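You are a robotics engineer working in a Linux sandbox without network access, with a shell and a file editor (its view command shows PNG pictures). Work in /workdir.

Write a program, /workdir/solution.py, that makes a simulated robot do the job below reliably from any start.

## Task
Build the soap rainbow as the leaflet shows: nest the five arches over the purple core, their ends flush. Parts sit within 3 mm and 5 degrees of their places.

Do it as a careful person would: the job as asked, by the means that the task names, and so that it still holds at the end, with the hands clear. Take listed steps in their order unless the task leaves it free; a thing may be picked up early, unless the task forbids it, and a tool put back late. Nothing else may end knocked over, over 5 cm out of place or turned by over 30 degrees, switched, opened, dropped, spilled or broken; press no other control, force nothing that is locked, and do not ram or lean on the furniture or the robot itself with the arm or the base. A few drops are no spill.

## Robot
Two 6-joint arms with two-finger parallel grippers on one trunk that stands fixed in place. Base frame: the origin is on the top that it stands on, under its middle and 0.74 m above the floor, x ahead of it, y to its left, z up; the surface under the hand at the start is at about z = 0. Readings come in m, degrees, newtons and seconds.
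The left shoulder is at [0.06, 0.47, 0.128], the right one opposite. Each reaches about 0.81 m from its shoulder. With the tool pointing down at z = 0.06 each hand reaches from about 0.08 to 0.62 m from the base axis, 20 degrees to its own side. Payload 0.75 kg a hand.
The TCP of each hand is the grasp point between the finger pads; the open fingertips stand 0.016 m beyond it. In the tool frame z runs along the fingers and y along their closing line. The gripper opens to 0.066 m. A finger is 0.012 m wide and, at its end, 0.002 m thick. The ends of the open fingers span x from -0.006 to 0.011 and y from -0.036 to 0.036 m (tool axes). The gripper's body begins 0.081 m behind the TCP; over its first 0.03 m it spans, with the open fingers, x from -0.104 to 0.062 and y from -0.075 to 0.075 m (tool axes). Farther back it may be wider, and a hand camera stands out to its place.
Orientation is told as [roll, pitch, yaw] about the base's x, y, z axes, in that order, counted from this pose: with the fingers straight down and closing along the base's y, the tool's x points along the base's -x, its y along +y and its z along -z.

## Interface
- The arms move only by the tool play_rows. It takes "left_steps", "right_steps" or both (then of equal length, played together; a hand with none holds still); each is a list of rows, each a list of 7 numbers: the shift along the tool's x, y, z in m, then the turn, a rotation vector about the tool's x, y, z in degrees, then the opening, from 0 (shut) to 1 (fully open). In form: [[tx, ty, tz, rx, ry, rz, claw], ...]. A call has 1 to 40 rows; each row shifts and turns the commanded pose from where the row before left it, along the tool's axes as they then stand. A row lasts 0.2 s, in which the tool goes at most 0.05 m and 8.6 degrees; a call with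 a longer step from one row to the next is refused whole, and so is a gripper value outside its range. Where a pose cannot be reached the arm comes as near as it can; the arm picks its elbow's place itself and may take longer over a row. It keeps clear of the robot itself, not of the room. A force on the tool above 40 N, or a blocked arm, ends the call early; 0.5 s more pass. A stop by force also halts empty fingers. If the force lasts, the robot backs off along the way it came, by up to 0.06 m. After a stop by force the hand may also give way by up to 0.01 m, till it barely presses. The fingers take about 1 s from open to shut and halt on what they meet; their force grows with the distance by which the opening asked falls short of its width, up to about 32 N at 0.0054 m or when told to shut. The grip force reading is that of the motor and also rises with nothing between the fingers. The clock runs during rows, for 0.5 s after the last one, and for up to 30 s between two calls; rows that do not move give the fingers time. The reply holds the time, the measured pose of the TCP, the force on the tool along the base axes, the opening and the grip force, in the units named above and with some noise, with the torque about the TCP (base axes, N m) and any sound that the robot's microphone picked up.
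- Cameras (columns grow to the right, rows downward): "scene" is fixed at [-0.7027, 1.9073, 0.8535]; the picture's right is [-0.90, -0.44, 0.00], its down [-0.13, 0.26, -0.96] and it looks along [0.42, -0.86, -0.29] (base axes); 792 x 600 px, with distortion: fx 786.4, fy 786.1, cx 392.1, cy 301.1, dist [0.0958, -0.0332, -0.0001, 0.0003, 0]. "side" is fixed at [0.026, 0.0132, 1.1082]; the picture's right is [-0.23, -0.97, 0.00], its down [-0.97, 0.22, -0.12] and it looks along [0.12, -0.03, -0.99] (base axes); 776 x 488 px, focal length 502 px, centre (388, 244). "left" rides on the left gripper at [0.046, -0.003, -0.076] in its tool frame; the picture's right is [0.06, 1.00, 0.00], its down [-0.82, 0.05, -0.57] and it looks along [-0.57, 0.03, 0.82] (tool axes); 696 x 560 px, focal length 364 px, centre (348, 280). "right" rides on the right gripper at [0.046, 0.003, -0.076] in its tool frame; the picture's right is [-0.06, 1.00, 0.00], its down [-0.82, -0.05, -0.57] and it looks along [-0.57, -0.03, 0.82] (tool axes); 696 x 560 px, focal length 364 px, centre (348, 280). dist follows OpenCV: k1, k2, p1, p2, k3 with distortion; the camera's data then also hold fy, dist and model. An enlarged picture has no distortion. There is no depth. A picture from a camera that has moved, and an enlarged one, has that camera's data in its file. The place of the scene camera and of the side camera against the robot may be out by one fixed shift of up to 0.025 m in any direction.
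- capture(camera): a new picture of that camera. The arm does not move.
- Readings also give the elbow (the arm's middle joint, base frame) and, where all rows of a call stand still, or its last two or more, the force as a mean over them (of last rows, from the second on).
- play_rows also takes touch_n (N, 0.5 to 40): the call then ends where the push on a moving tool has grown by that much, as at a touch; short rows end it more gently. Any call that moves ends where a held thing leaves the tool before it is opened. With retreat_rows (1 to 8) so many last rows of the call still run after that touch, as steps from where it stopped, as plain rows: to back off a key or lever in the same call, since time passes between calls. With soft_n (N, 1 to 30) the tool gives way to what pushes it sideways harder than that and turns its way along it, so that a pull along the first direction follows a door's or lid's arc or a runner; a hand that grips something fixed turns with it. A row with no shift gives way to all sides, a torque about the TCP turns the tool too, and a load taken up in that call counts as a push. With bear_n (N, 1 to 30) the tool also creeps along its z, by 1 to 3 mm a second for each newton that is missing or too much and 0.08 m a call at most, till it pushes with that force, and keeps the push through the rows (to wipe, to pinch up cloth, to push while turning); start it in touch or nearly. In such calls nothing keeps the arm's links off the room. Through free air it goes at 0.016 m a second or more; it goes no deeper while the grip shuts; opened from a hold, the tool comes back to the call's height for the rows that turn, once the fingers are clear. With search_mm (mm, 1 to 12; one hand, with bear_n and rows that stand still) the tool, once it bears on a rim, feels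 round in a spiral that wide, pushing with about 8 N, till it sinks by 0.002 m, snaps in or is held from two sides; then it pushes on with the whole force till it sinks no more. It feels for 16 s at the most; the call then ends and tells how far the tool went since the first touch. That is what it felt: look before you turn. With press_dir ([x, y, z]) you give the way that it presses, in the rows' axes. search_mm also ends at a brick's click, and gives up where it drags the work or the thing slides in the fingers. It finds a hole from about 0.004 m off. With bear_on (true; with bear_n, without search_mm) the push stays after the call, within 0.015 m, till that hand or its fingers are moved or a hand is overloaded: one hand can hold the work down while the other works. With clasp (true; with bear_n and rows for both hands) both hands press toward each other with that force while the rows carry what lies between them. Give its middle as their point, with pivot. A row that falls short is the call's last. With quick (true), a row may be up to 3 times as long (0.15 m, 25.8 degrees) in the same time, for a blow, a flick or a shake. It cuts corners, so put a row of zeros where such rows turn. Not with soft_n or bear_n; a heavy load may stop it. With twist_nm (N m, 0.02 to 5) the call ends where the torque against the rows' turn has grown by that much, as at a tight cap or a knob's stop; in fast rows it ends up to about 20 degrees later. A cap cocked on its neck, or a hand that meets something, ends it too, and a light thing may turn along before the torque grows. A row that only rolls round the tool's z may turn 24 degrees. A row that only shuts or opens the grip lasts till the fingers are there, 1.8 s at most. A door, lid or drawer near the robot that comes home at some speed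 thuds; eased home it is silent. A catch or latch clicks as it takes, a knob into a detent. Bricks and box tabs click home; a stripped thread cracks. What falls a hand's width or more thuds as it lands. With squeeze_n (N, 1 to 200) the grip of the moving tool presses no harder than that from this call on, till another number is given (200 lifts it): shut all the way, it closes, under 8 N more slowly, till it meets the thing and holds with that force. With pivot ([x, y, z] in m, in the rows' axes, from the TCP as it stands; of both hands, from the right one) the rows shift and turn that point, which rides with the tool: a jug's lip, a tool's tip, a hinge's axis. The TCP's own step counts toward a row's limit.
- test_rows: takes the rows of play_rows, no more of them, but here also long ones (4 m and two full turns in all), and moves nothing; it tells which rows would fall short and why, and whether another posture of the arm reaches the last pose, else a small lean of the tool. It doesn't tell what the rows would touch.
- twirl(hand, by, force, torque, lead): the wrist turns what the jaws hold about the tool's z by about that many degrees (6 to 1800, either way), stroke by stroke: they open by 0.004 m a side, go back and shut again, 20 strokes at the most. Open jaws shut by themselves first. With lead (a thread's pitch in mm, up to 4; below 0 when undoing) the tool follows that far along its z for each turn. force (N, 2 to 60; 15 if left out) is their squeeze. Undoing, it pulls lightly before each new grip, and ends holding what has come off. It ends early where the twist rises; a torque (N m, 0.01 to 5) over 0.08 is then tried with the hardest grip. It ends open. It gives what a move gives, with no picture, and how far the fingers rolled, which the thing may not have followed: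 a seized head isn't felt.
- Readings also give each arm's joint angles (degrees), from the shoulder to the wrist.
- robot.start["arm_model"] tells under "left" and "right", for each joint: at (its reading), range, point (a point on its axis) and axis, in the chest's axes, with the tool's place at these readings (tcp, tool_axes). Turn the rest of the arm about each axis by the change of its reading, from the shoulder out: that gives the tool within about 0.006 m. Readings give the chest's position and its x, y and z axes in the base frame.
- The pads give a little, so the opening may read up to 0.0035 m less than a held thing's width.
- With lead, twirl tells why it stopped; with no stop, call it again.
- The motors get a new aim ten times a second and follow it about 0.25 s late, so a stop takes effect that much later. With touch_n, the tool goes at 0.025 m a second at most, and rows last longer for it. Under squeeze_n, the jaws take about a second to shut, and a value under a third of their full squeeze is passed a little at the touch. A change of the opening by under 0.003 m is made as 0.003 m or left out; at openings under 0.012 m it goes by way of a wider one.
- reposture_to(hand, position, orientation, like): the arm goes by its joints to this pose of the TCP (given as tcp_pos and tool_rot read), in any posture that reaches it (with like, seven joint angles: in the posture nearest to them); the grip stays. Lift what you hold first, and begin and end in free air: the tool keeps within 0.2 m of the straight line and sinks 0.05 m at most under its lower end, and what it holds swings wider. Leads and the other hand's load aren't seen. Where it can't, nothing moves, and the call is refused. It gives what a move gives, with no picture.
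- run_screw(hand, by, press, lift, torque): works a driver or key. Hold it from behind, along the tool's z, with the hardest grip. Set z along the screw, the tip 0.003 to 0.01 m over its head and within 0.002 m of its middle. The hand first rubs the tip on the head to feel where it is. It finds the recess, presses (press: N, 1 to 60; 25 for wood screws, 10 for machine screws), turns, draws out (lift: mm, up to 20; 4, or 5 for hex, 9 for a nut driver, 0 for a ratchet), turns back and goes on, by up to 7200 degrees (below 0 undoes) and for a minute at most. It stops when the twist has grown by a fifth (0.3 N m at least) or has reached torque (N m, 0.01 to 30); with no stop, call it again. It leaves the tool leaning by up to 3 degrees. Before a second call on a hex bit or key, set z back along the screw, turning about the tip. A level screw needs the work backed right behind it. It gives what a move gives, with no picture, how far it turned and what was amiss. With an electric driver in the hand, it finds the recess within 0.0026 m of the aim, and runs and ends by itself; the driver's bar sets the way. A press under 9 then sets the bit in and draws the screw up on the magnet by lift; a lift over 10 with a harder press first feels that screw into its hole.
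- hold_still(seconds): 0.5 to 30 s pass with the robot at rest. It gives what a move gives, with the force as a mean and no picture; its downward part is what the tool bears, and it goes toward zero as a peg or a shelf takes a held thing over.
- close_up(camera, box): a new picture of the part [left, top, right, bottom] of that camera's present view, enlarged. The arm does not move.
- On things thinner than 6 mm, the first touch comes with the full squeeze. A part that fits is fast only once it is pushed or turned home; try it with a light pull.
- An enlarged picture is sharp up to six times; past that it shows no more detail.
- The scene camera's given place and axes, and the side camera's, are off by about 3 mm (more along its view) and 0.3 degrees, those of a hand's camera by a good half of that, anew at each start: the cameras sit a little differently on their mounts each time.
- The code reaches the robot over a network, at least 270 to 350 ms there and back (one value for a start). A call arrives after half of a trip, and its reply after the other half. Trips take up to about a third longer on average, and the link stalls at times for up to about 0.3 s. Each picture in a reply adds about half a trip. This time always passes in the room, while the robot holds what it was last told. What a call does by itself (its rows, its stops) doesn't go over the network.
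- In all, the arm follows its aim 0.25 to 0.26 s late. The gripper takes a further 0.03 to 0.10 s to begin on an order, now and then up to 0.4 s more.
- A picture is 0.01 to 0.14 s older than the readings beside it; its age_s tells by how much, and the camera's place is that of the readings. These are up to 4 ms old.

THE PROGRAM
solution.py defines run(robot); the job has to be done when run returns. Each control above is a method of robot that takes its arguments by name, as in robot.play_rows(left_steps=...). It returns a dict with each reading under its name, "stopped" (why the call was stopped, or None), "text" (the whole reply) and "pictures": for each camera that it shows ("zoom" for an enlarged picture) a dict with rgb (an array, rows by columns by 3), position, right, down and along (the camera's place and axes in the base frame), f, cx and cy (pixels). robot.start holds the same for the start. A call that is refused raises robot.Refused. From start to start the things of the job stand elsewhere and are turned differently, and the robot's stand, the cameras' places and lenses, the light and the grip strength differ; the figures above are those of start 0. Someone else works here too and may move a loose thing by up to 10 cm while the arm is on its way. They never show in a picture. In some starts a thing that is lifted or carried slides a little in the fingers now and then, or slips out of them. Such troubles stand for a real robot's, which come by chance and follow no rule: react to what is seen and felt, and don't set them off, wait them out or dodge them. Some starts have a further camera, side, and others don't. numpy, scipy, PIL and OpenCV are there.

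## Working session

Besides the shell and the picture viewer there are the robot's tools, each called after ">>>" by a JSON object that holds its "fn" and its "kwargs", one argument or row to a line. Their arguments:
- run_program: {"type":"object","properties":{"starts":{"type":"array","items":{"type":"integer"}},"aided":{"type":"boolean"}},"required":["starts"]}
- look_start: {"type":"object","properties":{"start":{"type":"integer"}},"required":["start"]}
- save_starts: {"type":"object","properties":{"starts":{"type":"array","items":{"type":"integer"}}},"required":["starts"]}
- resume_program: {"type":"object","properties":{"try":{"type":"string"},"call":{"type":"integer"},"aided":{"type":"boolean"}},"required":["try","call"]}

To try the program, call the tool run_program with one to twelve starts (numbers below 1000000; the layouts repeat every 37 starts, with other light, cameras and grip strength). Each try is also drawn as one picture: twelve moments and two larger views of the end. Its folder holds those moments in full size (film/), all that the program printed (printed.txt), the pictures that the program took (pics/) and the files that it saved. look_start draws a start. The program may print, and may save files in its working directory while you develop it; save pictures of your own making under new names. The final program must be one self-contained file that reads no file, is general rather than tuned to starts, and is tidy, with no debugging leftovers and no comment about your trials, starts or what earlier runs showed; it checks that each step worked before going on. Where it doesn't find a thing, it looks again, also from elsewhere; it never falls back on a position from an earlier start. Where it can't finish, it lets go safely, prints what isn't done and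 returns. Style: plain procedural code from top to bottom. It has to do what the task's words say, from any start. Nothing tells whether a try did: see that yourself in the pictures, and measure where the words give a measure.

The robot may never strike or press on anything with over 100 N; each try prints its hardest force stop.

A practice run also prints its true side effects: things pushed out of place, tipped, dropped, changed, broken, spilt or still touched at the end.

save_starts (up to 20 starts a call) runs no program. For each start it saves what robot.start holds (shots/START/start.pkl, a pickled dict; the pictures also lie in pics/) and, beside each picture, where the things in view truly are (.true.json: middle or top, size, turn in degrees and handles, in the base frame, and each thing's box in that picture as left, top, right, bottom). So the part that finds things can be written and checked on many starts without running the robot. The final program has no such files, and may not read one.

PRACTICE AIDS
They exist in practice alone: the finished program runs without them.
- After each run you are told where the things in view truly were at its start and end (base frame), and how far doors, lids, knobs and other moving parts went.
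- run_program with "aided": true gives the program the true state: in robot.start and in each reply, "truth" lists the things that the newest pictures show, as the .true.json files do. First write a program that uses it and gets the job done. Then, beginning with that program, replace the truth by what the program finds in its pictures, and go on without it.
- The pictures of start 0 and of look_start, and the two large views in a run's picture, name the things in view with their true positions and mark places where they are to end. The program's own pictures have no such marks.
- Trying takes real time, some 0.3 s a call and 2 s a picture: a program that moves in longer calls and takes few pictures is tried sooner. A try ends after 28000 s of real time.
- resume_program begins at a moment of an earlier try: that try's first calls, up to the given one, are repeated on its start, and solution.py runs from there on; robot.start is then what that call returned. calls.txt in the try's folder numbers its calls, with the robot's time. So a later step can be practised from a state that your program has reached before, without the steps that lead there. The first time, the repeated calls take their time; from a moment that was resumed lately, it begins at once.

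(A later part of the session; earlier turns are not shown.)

>>> {"fn": "run_program", "kwargs": {
  "starts": [2,4,7,20,21,26],
  "aided": true
}}

```text
start 2: the program ran to its end; ended at 713 s after 285 calls; force stops 0; side effects: none; picture: runs/014_start2/film.png
truly, at the start (base frame, m): blue soap arch middle [0.374, -0.357, 0.013], turned -141.0 degrees; green soap arch middle [0.113, -0.316, 0.017], turned -78.0 degrees; yellow soap arch middle [0.091, -0.11, 0.02], turned -113.0 degrees; orange soap arch middle [0.251, -0.405, 0.024], turned -160.0 degrees; red soap arch middle [0.27, -0.006, 0.027], turned 145.0 degrees; green letter block middle [0.315, 0.35, 0.021], turned -90.0 degrees; purple letter block middle [0.315, 0.32, 0.021], turned -90.0 degrees; stamp leaflet middle [0.529, 0.26, 0.133], turned -90.0 degrees; orange letter block middle [0.315, 0.29, 0.021], turned -90.0 degrees; blue letter block middle [0.315, 0.26, 0.021], turned -90.0 degrees; letter rack middle [0.315, 0.26, 0.006], turned -90.0 degrees; yellow letter block middle [0.315, 0.23, 0.021], turned -90.0 degrees; rainbow mould middle [0.24, -0.2, 0.02], turned -90.0 degrees; red letter block middle [0.315, 0.2, 0.021], turned -90.0 degrees; soap stamp body middle [0.217, 0.26, 0.02], turned -90.0 degrees; rainbow leaflet middle [0.566, -0.194, 0.133], turned -79.0 degrees
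truly, at the end (base frame, m): blue soap arch middle [0.24, -0.2, 0.033], turned -91.0 degrees; green soap arch middle [0.239, -0.201, 0.037], turned -91.0 degrees; yellow soap arch middle [0.239, -0.201, 0.04], turned -91.0 degrees; orange soap arch middle [0.238, -0.201, 0.044], turned -90.0 degrees; red soap arch middle [0.239, -0.201, 0.047], turned 90.0 degrees; rainbow mould middle [0.239, -0.2, 0.02], turned -90.0 degrees; green letter block middle [0.315, 0.35, 0.021], turned -90.0 degrees; purple letter block middle [0.315, 0.32, 0.021], turned -90.0 degrees; stamp leaflet middle [0.529, 0.26, 0.133], turned -90.0 degrees; orange letter block middle [0.315, 0.29, 0.021], turned -90.0 degrees; blue letter block middle [0.315, 0.26, 0.021], turned -90.0 degrees; letter rack middle [0.315, 0.26, 0.006], turned -90.0 degrees; rainbow leaflet middle [0.566, -0.194, 0.133], turned -79.0 degrees; yellow letter block middle [0.315, 0.23, 0.021], turned -90.0 degrees; red letter block middle [0.315, 0.2, 0.021], turned -90.0 degrees; soap stamp body middle [0.217, 0.26, 0.02], turned -90.0 degrees
55 The green arch is not where it should be; looking for it.
67 The green arch is not where it should be; looking for it.
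168 move cut short: stopped in row 9 (right hand): the held thing left the tool; the commanded pose is now the measured one
170 The orange arch is not where it should be; looking for it.
242 move cut short: stopped in row 10 (right hand): the held thing left the tool; the commanded pose is now the measured one
247 The red arch is not where it should be; looking for it.
273 The red arch is not where it should be; looking for it.
284 The rainbow is built.

start 4: the program ran to its end; ended at 808 s after 267 calls; force stops 0; side effects: none; picture: runs/014_start4/film.png
truly, at the start (base frame, m): blue soap arch middle [0.357, -0.22, 0.013], turned -175.0 degrees; green soap arch middle [0.184, 0.059, 0.017], turned -118.0 degrees; yellow soap arch middle [0.088, -0.133, 0.02], turned -94.0 degrees; orange soap arch middle [0.283, -0.328, 0.024], turned -79.0 degrees; red soap arch middle [0.291, 0.088, 0.027], turned 176.0 degrees; rainbow mould middle [0.24, -0.1, 0.02], turned -90.0 degrees; clamp frame middle [0.29, 0.188, 0.004], turned 0.0 degrees; rainbow leaflet middle [0.561, -0.097, 0.133], turned -87.0 degrees; teal letter block middle [0.315, 0.27, 0.021], turned -90.0 degrees; red letter block middle [0.315, 0.3, 0.021], turned -90.0 degrees; yellow letter block middle [0.315, 0.33, 0.021], turned -90.0 degrees; blue letter block middle [0.315, 0.36, 0.021], turned -90.0 degrees; letter rack middle [0.315, 0.36, 0.006], turned -90.0 degrees; soap stamp body middle [0.217, 0.36, 0.02], turned -90.0 degrees; orange letter block middle [0.315, 0.39, 0.021], turned -90.0 degrees
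truly, at the end (base frame, m): blue soap arch middle [0.239, -0.101, 0.033], turned -90.0 degrees; green soap arch middle [0.239, -0.101, 0.037], turned -90.0 degrees; yellow soap arch middle [0.238, -0.101, 0.04], turned -90.0 degrees; orange soap arch middle [0.238, -0.102, 0.044], turned -90.0 degrees; red soap arch middle [0.239, -0.102, 0.047], turned 90.0 degrees; orange letter block middle [0.315, 0.39, 0.021], turned -90.0 degrees; blue letter block middle [0.315, 0.36, 0.021], turned -90.0 degrees; yellow letter block middle [0.315, 0.33, 0.021], turned -90.0 degrees; soap stamp body middle [0.217, 0.36, 0.02], turned -90.0 degrees; letter rack middle [0.315, 0.36, 0.006], turned -90.0 degrees; red letter block middle [0.315, 0.3, 0.021], turned -90.0 degrees; teal letter block middle [0.315, 0.27, 0.021], turned -90.0 degrees; stamp leaflet middle [0.529, 0.36, 0.133], turned -90.0 degrees; rainbow mould middle [0.239, -0.101, 0.02], turned -90.0 degrees; clamp frame middle [0.29, 0.188, 0.004], turned 0.0 degrees; rainbow leaflet middle [0.561, -0.097, 0.133], turned -87.0 degrees
175 The orange arch is not where it should be; looking for it.
266 The rainbow is built.

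start 7: the program ran to its end; ended at 810 s after 277 calls; force stops 0; side effects: none; picture: runs/014_start7/film.png
truly, at the start (base frame, m): blue soap arch middle [0.097, -0.003, 0.013], turned 117.0 degrees; green soap arch middle [0.105, 0.12, 0.017], turned -146.0 degrees; yellow soap arch middle [0.359, -0.101, 0.02], turned 77.0 degrees; orange soap arch middle [0.357, -0.316, 0.024], turned -117.0 degrees; red soap arch middle [0.12, -0.113, 0.027], turned 47.0 degrees; rainbow mould middle [0.24, -0.1, 0.02], turned -90.0 degrees; clamp frame middle [0.29, 0.188, 0.004], turned 0.0 degrees; rainbow leaflet middle [0.569, -0.161, 0.133], turned -101.0 degrees; teal letter block middle [0.315, 0.27, 0.021], turned -90.0 degrees; red letter block middle [0.315, 0.3, 0.021], turned -90.0 degrees; yellow letter block middle [0.315, 0.33, 0.021], turned -90.0 degrees; blue letter block middle [0.315, 0.36, 0.021], turned -90.0 degrees; letter rack middle [0.315, 0.36, 0.006], turned -90.0 degrees; soap stamp body middle [0.217, 0.36, 0.02], turned -90.0 degrees; orange letter block middle [0.315, 0.39, 0.021], turned -90.0 degrees; stamp leaflet middle [0.529, 0.36, 0.133], turned -90.0 degrees
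truly, at the end (base frame, m): blue soap arch middle [0.241, -0.102, 0.033], turned 90.0 degrees; green soap arch middle [0.24, -0.102, 0.037], turned 90.0 degrees; yellow soap arch middle [0.239, -0.102, 0.04], turned 90.0 degrees; orange soap arch middle [0.24, -0.102, 0.044], turned -90.0 degrees; red soap arch middle [0.24, -0.102, 0.047], turned 90.0 degrees; purple letter block middle [0.315, 0.42, 0.021], turned -90.0 degrees; green letter block middle [0.315, 0.45, 0.021], turned -90.0 degrees; orange letter block middle [0.315, 0.39, 0.021], turned -90.0 degrees; blue letter block middle [0.315, 0.36, 0.021], turned -90.0 degrees; yellow letter block middle [0.315, 0.33, 0.021], turned -90.0 degrees; letter rack middle [0.315, 0.36, 0.006], turned -90.0 degrees; soap stamp body middle [0.217, 0.36, 0.02], turned -90.0 degrees; red letter block middle [0.315, 0.3, 0.021], turned -90.0 degrees; teal letter block middle [0.315, 0.27, 0.021], turned -90.0 degrees; stamp leaflet middle [0.529, 0.36, 0.133], turned -90.0 degrees; rainbow mould middle [0.24, -0.101, 0.02], turned -90.0 degrees
85 The green arch is not where it should be; looking for it.
137 move cut short: stopped in row 13 (right hand): the held thing left the tool; the commanded pose is now the measured one
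139 The green arch is not where it should be; looking for it.
276 The rainbow is built.

start 20: the program ran to its end; ended at 1820 s after 699 calls; force stops 0; side effects: none; picture: runs/014_start20/film.png
truly, at the start (base frame, m): blue soap arch middle [0.071, -0.086, 0.013], turned -89.0 degrees; green soap arch middle [0.119, -0.011, 0.017], turned 106.0 degrees; yellow soap arch middle [0.362, 0.019, 0.02], turned 37.0 degrees; orange soap arch middle [0.329, -0.32, 0.024], turned 162.0 degrees; red soap arch middle [0.237, 0.079, 0.027], turned -17.0 degrees; clamp frame middle [0.29, 0.188, 0.004], turned 0.0 degrees; teal letter block middle [0.315, 0.27, 0.021], turned -90.0 degrees; rainbow mould middle [0.24, -0.1, 0.02], turned -90.0 degrees; rainbow leaflet middle [0.54, -0.126, 0.133], turned -92.0 degrees; red letter block middle [0.315, 0.3, 0.021], turned -90.0 degrees; yellow letter block middle [0.315, 0.33, 0.021], turned -90.0 degrees; blue letter block middle [0.315, 0.36, 0.021], turned -90.0 degrees; letter rack middle [0.315, 0.36, 0.006], turned -90.0 degrees; stamp leaflet middle [0.529, 0.36, 0.133], turned -90.0 degrees; orange letter block middle [0.315, 0.39, 0.021], turned -90.0 degrees; soap stamp body middle [0.217, 0.36, 0.02], turned -90.0 degrees
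truly, at the end (base frame, m): blue soap arch middle [0.239, -0.1, 0.033], turned -90.0 degrees; green soap arch middle [0.24, -0.099, 0.037], turned 90.0 degrees; yellow soap arch middle [0.239, -0.099, 0.04], turned 90.0 degrees; orange soap arch middle [0.24, -0.098, 0.044], turned 90.0 degrees; red soap arch middle [0.374, -0.366, 0.023], turned 25.0 degrees; purple letter block middle [0.315, 0.42, 0.021], turned -90.0 degrees; orange letter block middle [0.315, 0.39, 0.021], turned -90.0 degrees; green letter block middle [0.315, 0.45, 0.021], turned -90.0 degrees; blue letter block middle [0.315, 0.36, 0.021], turned -90.0 degrees; yellow letter block middle [0.315, 0.33, 0.021], turned -90.0 degrees; soap stamp body middle [0.217, 0.36, 0.02], turned -90.0 degrees; letter rack middle [0.315, 0.36, 0.006], turned -90.0 degrees; red letter block middle [0.315, 0.3, 0.021], turned -90.0 degrees; teal letter block middle [0.315, 0.27, 0.021], turned -90.0 degrees; stamp leaflet middle [0.529, 0.36, 0.133], turned -90.0 degrees; rainbow mould middle [0.239, -0.1, 0.02], turned -90.0 degrees
193 move cut short: stopped in row 7 (right hand): the held thing left the tool; the commanded pose is now the measured one
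198 The blue arch is not where it should be; looking for it.
427 move cut short: stopped in row 6 (right hand): the held thing left the tool; the commanded pose is now the measured one
429 The red arch is not where it should be; looking for it.
477 move cut short: stopped in row 13 (right hand): the held thing left the tool; the commanded pose is now the measured one
479 The red arch is not where it should be; looking for it.
505 The red arch is not where it should be; looking for it.
534 The red arch is not where it should be; looking for it.
568 The red arch is not where it should be; looking for it.
580 The red arch is not where it should be; looking for it.
592 The red arch is not where it should be; looking for it.
609 The red arch is not where it should be; looking for it.
626 The red arch is not where it should be; looking for it.
644 The red arch is not where it should be; looking for it.
672 The red arch is not where it should be; looking for it.
689 The red arch is not where it should be; looking for it.
698 Not done: red not nested.

start 21: the program ran to its end; ended at 759 s after 253 calls; force stops 0; side effects: none; picture: runs/014_start21/film.png
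truly, at the start (base frame, m): blue soap arch middle [0.176, -0.268, 0.013], turned -46.0 degrees; green soap arch middle [0.211, 0.035, 0.017], turned 148.0 degrees; yellow soap arch middle [0.108, 0.027, 0.02], turned -90.0 degrees; orange soap arch middle [0.304, -0.267, 0.024], turned -98.0 degrees; red soap arch middle [0.337, 0.083, 0.027], turned 160.0 degrees; rainbow mould middle [0.24, -0.1, 0.02], turned -90.0 degrees; clamp frame middle [0.29, 0.188, 0.004], turned 0.0 degrees; teal letter block middle [0.315, 0.27, 0.021], turned -90.0 degrees; rainbow leaflet middle [0.572, -0.128, 0.133], turned -100.0 degrees; red letter block middle [0.315, 0.3, 0.021], turned -90.0 degrees; yellow letter block middle [0.315, 0.33, 0.021], turned -90.0 degrees; blue letter block middle [0.315, 0.36, 0.021], turned -90.0 degrees; letter rack middle [0.315, 0.36, 0.006], turned -90.0 degrees; soap stamp body middle [0.217, 0.36, 0.02], turned -90.0 degrees; orange letter block middle [0.315, 0.39, 0.021], turned -90.0 degrees; stamp leaflet middle [0.529, 0.36, 0.133], turned -90.0 degrees
truly, at the end (base frame, m): blue soap arch middle [0.239, -0.101, 0.033], turned -90.0 degrees; green soap arch middle [0.239, -0.1, 0.037], turned 90.0 degrees; yellow soap arch middle [0.239, -0.101, 0.04], turned -90.0 degrees; orange soap arch middle [0.238, -0.101, 0.044], turned -90.0 degrees; red soap arch middle [0.239, -0.101, 0.047], turned 90.0 degrees; purple letter block middle [0.315, 0.42, 0.021], turned -90.0 degrees; green letter block middle [0.315, 0.45, 0.021], turned -90.0 degrees; orange letter block middle [0.315, 0.39, 0.021], turned -90.0 degrees; blue letter block middle [0.315, 0.36, 0.021], turned -90.0 degrees; yellow letter block middle [0.315,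 0.33, 0.021], turned -90.0 degrees; soap stamp body middle [0.217, 0.36, 0.02], turned -90.0 degrees; letter rack middle [0.315, 0.36, 0.006], turned -90.0 degrees; red letter block middle [0.315, 0.3, 0.021], turned -90.0 degrees; teal letter block middle [0.315, 0.27, 0.021], turned -90.0 degrees; stamp leaflet middle [0.529, 0.36, 0.133], turned -90.0 degrees; rainbow mould middle [0.239, -0.101, 0.02], turned -90.0 degrees
252 The rainbow is built.

start 26: the program ran to its end; ended at 283 s after 184 calls; force stops 0; side effects: none; picture: runs/014_start26/film.png
truly, at the start (base frame, m): blue soap arch middle [0.027, -0.32, 0.013], turned -22.0 degrees; green soap arch middle [0.083, -0.076, 0.017], turned 118.0 degrees; yellow soap arch middle [0.196, -0.335, 0.02], turned 167.0 degrees; orange soap arch middle [0.272, -0.357, 0.024], turned 94.0 degrees; red soap arch middle [0.323, -0.189, 0.027], turned 113.0 degrees; clamp frame middle [0.24, 0.088, 0.004], turned 0.0 degrees; teal letter block middle [0.265, 0.17, 0.021], turned -90.0 degrees; red letter block middle [0.265, 0.2, 0.021], turned -90.0 degrees; rainbow leaflet middle [0.485, -0.229, 0.133], turned -88.0 degrees; rainbow mould middle [0.19, -0.2, 0.02], turned -90.0 degrees; yellow letter block middle [0.265, 0.23, 0.021], turned -90.0 degrees; blue letter block middle [0.265, 0.26, 0.021], turned -90.0 degrees; letter rack middle [0.265, 0.26, 0.006], turned -90.0 degrees; stamp leaflet middle [0.479, 0.26, 0.133], turned -90.0 degrees; orange letter block middle [0.265, 0.29, 0.021], turned -90.0 degrees; soap stamp body middle [0.167, 0.26, 0.02], turned -90.0 degrees
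truly, at the end (base frame, m): blue soap arch middle [0.027, -0.32, 0.013], turned -22.0 degrees; green soap arch middle [0.083, -0.076, 0.017], turned 118.0 degrees; yellow soap arch middle [0.196, -0.335, 0.02], turned 167.0 degrees; orange soap arch middle [0.272, -0.357, 0.024], turned 94.0 degrees; red soap arch middle [0.323, -0.189, 0.027], turned 113.0 degrees; purple letter block middle [0.265, 0.32, 0.021], turned -90.0 degrees; orange letter block middle [0.265, 0.29, 0.021], turned -90.0 degrees; rainbow mould middle [0.19, -0.2, 0.02], turned -90.0 degrees; rainbow leaflet middle [0.485, -0.229, 0.133], turned -88.0 degrees; blue letter block middle [0.265, 0.26, 0.021], turned -90.0 degrees; letter rack middle [0.265, 0.26, 0.006], turned -90.0 degrees; yellow letter block middle [0.265, 0.23, 0.021], turned -90.0 degrees; stamp leaflet middle [0.479, 0.26, 0.133], turned -90.0 degrees; soap stamp body middle [0.167, 0.26, 0.02], turned -90.0 degrees; red letter block middle [0.265, 0.2, 0.021], turned -90.0 degrees; teal letter block middle [0.265, 0.17, 0.021], turned -90.0 degrees
48 The blue arch is not where it should be; looking for it.
57 The blue arch is not where it should be; looking for it.
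66 The blue arch is not where it should be; looking for it.
75 The blue arch is not where it should be; looking for it.
84 The blue arch is not where it should be; looking for it.
93 The blue arch is not where it should be; looking for it.
102 The blue arch is not where it should be; looking for it.
111 The blue arch is not where it should be; looking for it.
120 The blue arch is not where it should be; looking for it.
129 The blue arch is not where it should be; looking for it.
138 The blue arch is not where it should be; looking for it.
147 The blue arch is not where it should be; looking for it.
156 The blue arch is not where it should be; looking for it.
165 The blue arch is not where it should be; looking for it.
174 The blue arch is not where it should be; looking for it.
183 Not done: blue, green, yellow, orange, red not nested.
```

```bash
cd /workdir; c(){ sed -e 's/np.float64//; s/, /,/g; s/soap//; s/is not where.*/LOST/; s/stopped in row.*the held thing.*/SLIP/' | cut -c1-150; }; echo S20; awk '$1<=215 || $1>=420' runs/014_start20/dev.txt | grep -v "nest .* h " | c | head -150; echo S26; awk '$1<=58' runs/014_start26/dev.txt | c
```

```text
S20
12   mould [241.1,-101.4,29.9] [-0.0,0.0,89.6] skew [-0.9,-2.0,-4.4] mount [-1.3,-0.6,1.4]
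26   survey {'green': [117.0,1.0],'yellow': [363.0,20.0],'orange': [332.0,-314.0],'red': [244.0,79.0],'blue': [68.0,-87.0]} leaflet [1000.0,439.0,443.
27   grip blue ('move',67,'lean',[-1.0,30.0,182.0],'d',[-0.0,-0.5,0.87],'close',[-1.0,0.0,0.0],0.82)
29   again blue ([70.0,-81.0,18.0],'yaw90 up[0.0,0.01,1.0]') ([0.071,-0.086,0.013],-89.0,0)
33   again blue ([71.0,-83.0,19.0],'yaw90 up[0.02,-0.0,1.0]') ([0.071,-0.086,0.013],-89.0,0)
35   again blue ([71.0,-83.0,19.0],'yaw89 up[0.02,-0.0,1.0]') ([0.071,-0.086,0.013],-89.0,0)
37   again blue ([72.0,-83.0,19.0],'yaw89 up[0.02,-0.0,1.0]') ([0.071,-0.086,0.013],-89.0,0)
39   held blue ([1.8,0.5,0.2],[-0.4,-0.1,0.2]) 0.0352 ([0.071,-0.086,0.013],-89.0,0)
40   spot blue (59,[160.0,-221.0,8.0],'yaw90 up[0.0,0.0,1.0]',[0.0,30.0,180.0])
43   held blue ([-0.0,-0.2,0.0],[0.2,-0.1,-0.1]) 0.0352 ([0.16,-0.219,0.034],-89.0,1)
48   grip blue ('nest',2,'lean',[0.0,0.0,90.0],'d',[-0.0,-0.0,1.0],'close',[0.0,1.0,0.0],1.0)
50   again blue ([160.0,-222.0,14.0],'yaw91 up[0.01,0.0,1.0]') ([0.16,-0.221,0.013],-89.0,0)
54   again blue ([161.0,-222.0,14.0],'yaw90 up[0.01,-0.0,1.0]') ([0.16,-0.221,0.013],-89.0,0)
56   again blue ([161.0,-221.0,15.0],'yaw90 up[0.01,-0.0,1.0]') ([0.16,-0.221,0.013],-89.0,0)
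58   held blue ([-0.1,1.1,-0.1],[-0.2,0.2,0.3]) 0.0446 ([0.159,-0.221,0.013],-89.0,0)
63   held blue ([-0.0,0.0,0.1],[-0.0,0.6,-0.0]) 0.0446 ([0.241,-0.1,0.06],-90.0,1)
65   held blue ([0.1,-0.0,-0.1],[-0.1,0.4,-0.1]) 0.0446 ([0.239,-0.099,0.049],-90.0,1)
67   held blue ([0.0,0.0,-0.0],[0.2,0.6,0.1]) 0.0446 ([0.241,-0.097,0.049],-90.0,0)
69   held blue ([0.0,-0.0,-0.0],[-0.2,-0.2,-0.0]) 0.0446 ([0.239,-0.097,0.05],-90.0,1)
71   held blue ([-2.1,0.1,0.9],[0.4,2.1,0.3]) 0.0446 ([0.241,-0.099,0.035],-90.0,7)
73   held blue ([0.1,-0.1,-0.1],[-0.3,1.4,-0.1]) 0.0446 ([0.241,-0.097,0.048],-90.0,5)
75   held blue ([0.0,-0.0,-0.0],[-0.0,0.9,-0.0]) 0.0446 ([0.241,-0.097,0.048],-90.0,4)
77   held blue ([-2.6,0.1,1.1],[0.4,1.0,0.4]) 0.0446 ([0.241,-0.097,0.037],-90.0,13)
79   held blue ([0.1,-0.2,-0.1],[-0.6,-1.4,-0.4]) 0.0446 ([0.24,-0.096,0.049],-90.0,12)
81   held blue ([-1.7,-0.6,2.7],[-2.0,-2.1,2.0]) 0.0448 ([0.244,-0.095,0.042],-90.0,20)
84   grip blue ('nest',14,'lean',[2.0,-3.0,91.0],'d',[-0.0,-0.0,1.0],'close',[0.0,1.0,0.0],1.0)
86   again blue ([245.0,-104.0,38.0],'yaw90 up[0.01,-0.11,0.99]') ([0.243,-0.101,0.036],-90.0,7)
89   again blue ([245.0,-104.0,38.0],'yaw90 up[-0.0,-0.12,0.99]') ([0.243,-0.101,0.036],-90.0,7)
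91   again blue ([245.0,-103.0,37.0],'yaw90 up[-0.0,-0.12,0.99]') ([0.243,-0.101,0.036],-90.0,7)
93   held blue ([-0.7,-0.0,-0.2],[1.0,0.1,0.2]) 0.0446 ([0.241,-0.101,0.035],-90.0,6)
97   held blue ([-0.1,0.1,0.1],[0.5,2.8,0.5]) 0.0446 ([0.241,-0.098,0.06],-90.0,2)
99   held blue ([-0.1,-0.2,-0.2],[-0.7,-0.2,-0.6]) 0.0446 ([0.242,-0.099,0.049],-91.0,1)
102   held blue ([-0.0,-0.0,0.0],[0.0,-0.2,0.0]) 0.0446 ([0.242,-0.099,0.049],-90.0,0)
104   held blue ([-2.2,-0.2,1.4],[-0.8,2.2,0.3]) 0.0446 ([0.243,-0.099,0.039],-90.0,8)
106   held blue ([0.2,-0.1,-0.1],[-0.2,1.3,-0.1]) 0.0446 ([0.241,-0.099,0.049],-90.0,6)
108   held blue ([-2.8,0.1,1.3],[0.5,0.8,0.3]) 0.0446 ([0.241,-0.097,0.037],-90.0,15)
110   held blue ([0.0,0.1,-0.0],[0.6,0.0,0.5]) 0.0446 ([0.241,-0.096,0.048],-90.0,14)
112   held blue ([-1.7,-0.7,2.4],[-2.7,-7.3,0.4]) 0.0446 ([0.244,-0.094,0.042],-91.0,22)
115   grip blue ('nest',4,'lean',[7.0,-4.0,90.0],'d',[-0.0,-0.0,1.0],'close',[0.0,1.0,0.0],1.0)
117   again blue ([247.0,-104.0,37.0],'yaw90 up[0.01,-0.11,0.99]') ([0.244,-0.101,0.036],-90.0,7)
120   again blue ([245.0,-103.0,37.0],'yaw90 up[-0.0,-0.11,0.99]') ([0.244,-0.101,0.036],-90.0,7)
122   again blue ([245.0,-103.0,38.0],'yaw90 up[-0.0,-0.12,0.99]') ([0.244,-0.101,0.036],-90.0,7)
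124   held blue ([-0.3,-1.9,-0.3],[-0.5,0.8,-0.1]) 0.0446 ([0.246,-0.101,0.036],-90.0,7)
128   held blue ([-0.0,0.1,0.2],[0.3,1.9,0.2]) 0.0446 ([0.243,-0.099,0.06],-90.0,1)
130   held blue ([0.0,-0.0,-0.1],[-0.1,-0.6,-0.2]) 0.0446 ([0.242,-0.098,0.048],-90.0,1)
132   held blue ([-3.1,0.2,1.2],[0.9,2.7,0.3]) 0.0446 ([0.241,-0.099,0.036],-90.0,10)
134   held blue ([0.1,-0.1,-0.1],[-0.3,1.6,-0.1]) 0.0446 ([0.241,-0.099,0.049],-90.0,8)
136   held blue ([-3.2,0.2,1.7],[0.4,-1.4,0.2]) 0.0446 ([0.242,-0.097,0.038],-90.0,19)
138   held blue ([0.3,-0.0,-0.1],[0.0,0.0,-0.0]) 0.0446 ([0.242,-0.096,0.048],-90.0,19)
140   held blue ([0.0,-0.0,-0.0],[-0.2,-0.6,-0.2]) 0.0446 ([0.243,-0.097,0.048],-91.0,20)
142   held blue ([-0.0,0.1,0.0],[0.2,0.2,0.2]) 0.0446 ([0.242,-0.096,0.048],-90.0,20)
144   held blue ([-0.6,-0.9,2.3],[-3.4,-4.7,1.2]) 0.0448 ([0.244,-0.094,0.042],-90.0,24)
147   grip blue ('nest',4,'lean',[5.0,-4.0,91.0],'d',[-0.0,-0.0,1.0],'close',[0.0,1.0,0.0],1.0)
149   again blue ([246.0,-104.0,37.0],'yaw90 up[0.0,-0.1,0.99]') ([0.244,-0.101,0.036],-90.0,7)
152   again blue ([245.0,-104.0,38.0],'yaw90 up[0.02,-0.11,0.99]') ([0.244,-0.101,0.036],-90.0,7)
154   again blue ([245.0,-104.0,38.0],'yaw89 up[0.02,-0.12,0.99]') ([0.244,-0.101,0.036],-90.0,7)
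156   held blue ([-1.6,-1.1,-0.4],[-0.4,1.1,0.1]) 0.0446 ([0.244,-0.102,0.036],-90.0,7)
160   held blue ([0.0,0.0,-0.1],[0.1,0.6,0.1]) 0.0446 ([0.241,-0.098,0.059],-90.0,2)
162   held blue ([0.0,-0.0,0.0],[-0.1,0.4,-0.1]) 0.0446 ([0.242,-0.098,0.048],-90.0,1)
164   held blue ([0.0,-0.0,-0.0],[-0.0,0.1,-0.0]) 0.0446 ([0.241,-0.098,0.049],-90.0,1)
166   held blue ([-3.7,0.1,1.5],[0.7,2.9,0.3]) 0.0446 ([0.242,-0.098,0.037],-90.0,13)
168   held blue ([0.0,-0.0,-0.0],[-0.1,2.0,0.0]) 0.0446 ([0.242,-0.098,0.048],-90.0,11)
170   held blue ([-3.3,-0.0,1.8],[-0.3,-4.7,-0.2]) 0.0446 ([0.242,-0.096,0.039],-90.0,23)
172   held blue ([0.7,0.1,-0.4],[0.3,-2.1,0.2]) 0.0446 ([0.243,-0.094,0.048],-90.0,25)
174   held blue ([0.0,0.0,-0.0],[0.0,-0.4,-0.0]) 0.0446 ([0.241,-0.096,0.049],-90.0,27)
176   held blue ([-0.7,0.0,0.7],[-0.0,-2.2,-0.1]) 0.0446 ([0.242,-0.093,0.04],-90.0,30)
179   grip blue ('nest',4,'lean',[2.0,-0.0,90.0],'d',[-0.0,-0.0,1.0],'close',[0.0,1.0,0.0],1.0)
181   again blue ([243.0,-104.0,38.0],'yaw90 up[0.05,0.0,1.0]') ([0.242,-0.102,0.033],-90.0,0)
184   again blue ([243.0,-103.0,35.0],'yaw89 up[0.01,-0.0,1.0]') ([0.242,-0.102,0.033],-90.0,0)
186   again blue ([243.0,-102.0,36.0],'yaw90 up[-0.02,0.0,1.0]') ([0.242,-0.102,0.033],-90.0,0)
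188   held blue ([1.4,-1.3,-0.3],[-0.9,-0.3,-0.2]) 0.0448 ([0.242,-0.101,0.033],-90.0,0)
192   held blue ([0.1,0.1,-2.6],[0.4,-0.3,0.1]) 0.0446 ([0.241,-0.098,0.057],-90.0,1)
193 move cut short: SLIP
194   spot blue (4,[240.0,-220.0,8.0],'yaw90 up[0.0,0.0,1.0]',[2.0,1.0,90.0])
198 The blue arch LOST
207   any blue ([241.0,-105.0,32.0],'yaw89 up[-0.0,0.05,1.0]') ([0.241,-0.101,0.033],-89.0,0)
209   again blue ([242.0,-103.0,35.0],'yaw90 up[0.11,-0.0,0.99]') ([0.241,-0.101,0.033],-89.0,0)
209    left blue [-0.6 -0.5  0.2] [-0.1 -6.8  0.9]
210   grip blue ('nest',4,'lean',[7.0,-0.0,90.0],'d',[-0.0,-0.0,1.0],'close',[0.0,1.0,0.0],1.0)
212   again blue ([244.0,-103.0,36.0],'yaw90 up[0.02,-0.01,1.0]') ([0.241,-0.101,0.033],-89.0,0)
422   again red ([239.0,78.0,32.0],'yaw162 up[-0.0,0.01,1.0]') ([0.237,0.079,0.027],-17.0,0)
424   held red ([-1.3,-1.7,-0.3],[0.5,0.2,-0.8]) 0.0448 ([0.238,0.083,0.027],-18.0,0)
425   spot red (2,[240.0,39.0,8.0],'yaw180 up[0.0,0.0,1.0]',[8.0,1.0,181.0])
427 move cut short: SLIP
429 The red arch LOST
438   any red ([251.0,64.0,30.0],'yaw-1 up[0.05,-0.01,1.0]') ([0.236,0.068,0.027],1.0,0)
439   grip red ('move',32,'lean',[4.0,-0.0,179.0],'d',[-0.0,-0.07,1.0],'close',[-0.0,-1.0,-0.1],1.0)
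441   again red ([239.0,66.0,31.0],'yaw1 up[0.01,-0.01,1.0]') ([0.236,0.068,0.027],1.0,0)
446   again red ([238.0,66.0,31.0],'yaw1 up[-0.0,-0.02,1.0]') ([0.236,0.068,0.027],1.0,0)
448   again red ([237.0,67.0,31.0],'yaw1 up[0.01,-0.01,1.0]') ([0.236,0.068,0.027],1.0,0)
450   again red ([237.0,67.0,31.0],'yaw1 up[0.02,-0.01,1.0]') ([0.236,0.068,0.027],1.0,0)
452   again red ([237.0,67.0,31.0],'yaw1 up[0.0,-0.01,1.0]') ([0.236,0.068,0.027],1.0,0)
454   held red ([0.5,0.5,-0.5],[-0.3,0.0,-0.2]) 0.0448 ([0.236,0.069,0.028],1.0,0)
455   spot red (1,[240.0,39.0,8.0],'yaw0 up[0.0,0.0,1.0]',[4.0,-1.0,180.0])
458   held red ([-0.0,0.1,-0.0],[0.1,0.1,-0.0]) 0.0448 ([0.237,0.044,0.036],0.0,1)
463   grip red ('nest',0,'lean',[0.0,0.0,180.0],'d',[-0.0,-0.0,1.0],'close',[-0.0,-1.0,0.0],1.0)
465   again red ([239.0,40.0,31.0],'yaw0 up[-0.0,-0.01,1.0]') ([0.238,0.042,0.027],0.0,0)
468   again red ([239.0,41.0,31.0],'yaw0 up[-0.0,-0.01,1.0]') ([0.238,0.042,0.027],0.0,0)
470   again red ([238.0,41.0,31.0],'yaw0 up[0.02,-0.01,1.0]') ([0.238,0.042,0.027],0.0,0)
473   again red ([239.0,41.0,31.0],'yaw0 up[-0.02,-0.01,1.0]') ([0.238,0.042,0.027],0.0,0)
475   held red ([1.1,1.7,-0.1],[-0.2,0.0,0.1]) 0.0444 ([0.238,0.044,0.027],0.0,0)
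477 move cut short: SLIP
479 The red arch LOST
488   any red None ([0.325,0.049,0.027],-33.0,169)
502   survey {'red': [322.0,79.0]} leaflet [1000.0,440.0,444.0,448.0,456.0,466.0]
503   grip red ('twist',85,'lean',[13.0,-9.0,147.0],'d',[-0.0,0.28,0.96],'close',[0.0,1.0,-0.3],1.0)
505   again red None ([0.325,0.049,0.027],-33.0,169)
505 The red arch LOST
514   any red None ([0.325,0.049,0.027],-33.0,169)
528   survey {'red': [344.0,71.0]} leaflet [1000.0,440.0,444.0,449.0,457.0,469.0]
529   grip red ('twist',85,'lean',[14.0,-8.0,149.0],'d',[-0.0,0.28,0.96],'close',[0.0,1.0,-0.3],1.0)
531   again red ([314.0,56.0,18.0],'yaw147 up[0.0,0.0,1.0]') ([0.325,0.049,0.027],-33.0,169)
532   grip red ('move',37,'lean',[7.0,-4.0,147.0],'d',[-0.0,0.14,0.99],'close',[0.0,1.0,-0.1],1.0)
534   again red None ([0.325,0.049,0.027],-33.0,169)
534 The red arch LOST
543   any red ([336.0,41.0,29.0],'yaw145 up[-0.25,0.0,-0.97]') ([0.325,0.049,0.027],-33.0,169)
544   grip red ('move',330,'lean',[31.0,-35.0,61.0],'d',[-0.0,-0.71,-0.71],'close',[1.0,0.0,-0.0],0.4)
546   again red ([341.0,38.0,25.0],'yaw144 up[-0.26,-0.0,-0.96]') ([0.325,0.049,0.027],-33.0,169)
550   again red ([338.0,41.0,25.0],'yaw144 up[-0.26,-0.01,-0.97]') ([0.325,0.049,0.027],-33.0,169)
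552   again red ([336.0,43.0,26.0],'yaw144 up[-0.26,-0.01,-0.96]') ([0.325,0.049,0.027],-33.0,169)
554   again red ([335.0,42.0,26.0],'yaw144 up[-0.26,-0.02,-0.97]') ([0.325,0.049,0.027],-33.0,169)
556   held red ([-0.9,-0.7,1.4],[0.3,0.7,0.3]) 0.006 ([0.326,0.049,0.027],-34.0,169)
557   spot red (12,[360.0,-341.0,22.0],'yaw-150 up[0.0,-1.0,0.0]',[-38.0,-23.0,120.0])
560   held red ([-0.0,0.7,1.4],[-0.6,-1.5,0.2]) 0.006 ([0.375,-0.346,0.043],34.0,92)
566   grip red ('move',134,'lean',[33.0,31.0,-47.0],'d',[-0.16,-0.71,0.69],'close',[-1.0,0.0,-0.2],0.4)
568   again red None ([0.374,-0.353,0.023],33.0,90)
568 The red arch LOST
577   any red ([381.0,-351.0,27.0],'yaw36 up[0.01,0.98,0.22]') ([0.374,-0.353,0.023],33.0,90)
578   grip red ('move',132,'lean',[20.0,26.0,-42.0],'d',[0.16,0.71,0.69],'close',[1.0,-0.0,-0.2],0.4)
580   again red None ([0.374,-0.353,0.023],33.0,90)
580 The red arch LOST
589   any red ([378.0,-352.0,26.0],'yaw29 up[-0.03,0.98,0.2]') ([0.374,-0.353,0.023],33.0,90)
590   grip red ('move',132,'lean',[23.0,25.0,-49.0],'d',[0.16,0.71,0.69],'close',[1.0,-0.0,-0.2],0.4)
592   again red None ([0.374,-0.353,0.023],33.0,90)
592 The red arch LOST
601   any red ([377.0,-349.0,23.0],'yaw32 up[-0.05,1.0,0.02]') ([0.374,-0.353,0.023],33.0,90)
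602   grip red ('move',132,'lean',[32.0,32.0,-45.0],'d',[0.16,0.71,0.69],'close',[1.0,-0.0,-0.2],0.4)
604   again red ([381.0,-341.0,19.0],'yaw36 up[0.1,0.99,0.07]') ([0.374,-0.353,0.023],33.0,90)
607   again red None ([0.374,-0.353,0.023],33.0,90)
609 The red arch LOST
618   any red ([386.0,-354.0,28.0],'yaw32 up[0.05,1.0,0.05]') ([0.374,-0.353,0.023],33.0,90)
619   grip red ('move',132,'lean',[32.0,32.0,-45.0],'d',[0.16,0.71,0.69],'close',[1.0,-0.0,-0.2],0.4)
621   again red ([385.0,-346.0,29.0],'yaw31 up[0.09,1.0,-0.01]') ([0.374,-0.353,0.023],33.0,90)
624   again red None ([0.374,-0.353,0.023],33.0,90)
626 The red arch LOST
635   any red ([386.0,-354.0,27.0],'yaw32 up[0.05,1.0,0.05]') ([0.374,-0.353,0.023],33.0,90)
636   grip red ('move',132,'lean',[32.0,32.0,-45.0],'d',[0.16,0.71,0.69],'close',[1.0,-0.0,-0.2],0.4)
638   again red ([385.0,-346.0,29.0],'yaw32 up[0.09,1.0,-0.01]') ([0.374,-0.353,0.023],33.0,90)
642   again red None ([0.374,-0.353,0.023],33.0,90)
644 The red arch LOST
S26
12   mould [190.7,-199.6,28.5] [-0.0,0.0,89.9] skew [-0.6,0.0,-2.6] mount [0.4,-0.5,1.2]
26   survey {'blue': [26.0,-322.0],'green': [82.0,-76.0],'yellow': [197.0,-338.0],'orange': [273.0,-361.0],'red': [324.0,-191.0]} leaflet [395.0,391.0
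48   grip blue None
48 The blue arch LOST
57   any blue ([19.0,-318.0,5.0],'yaw157 up[-0.55,-0.01,0.83]') ([0.027,-0.32,0.013],-22.0,0)
57   grip blue None
57 The blue arch LOST
```

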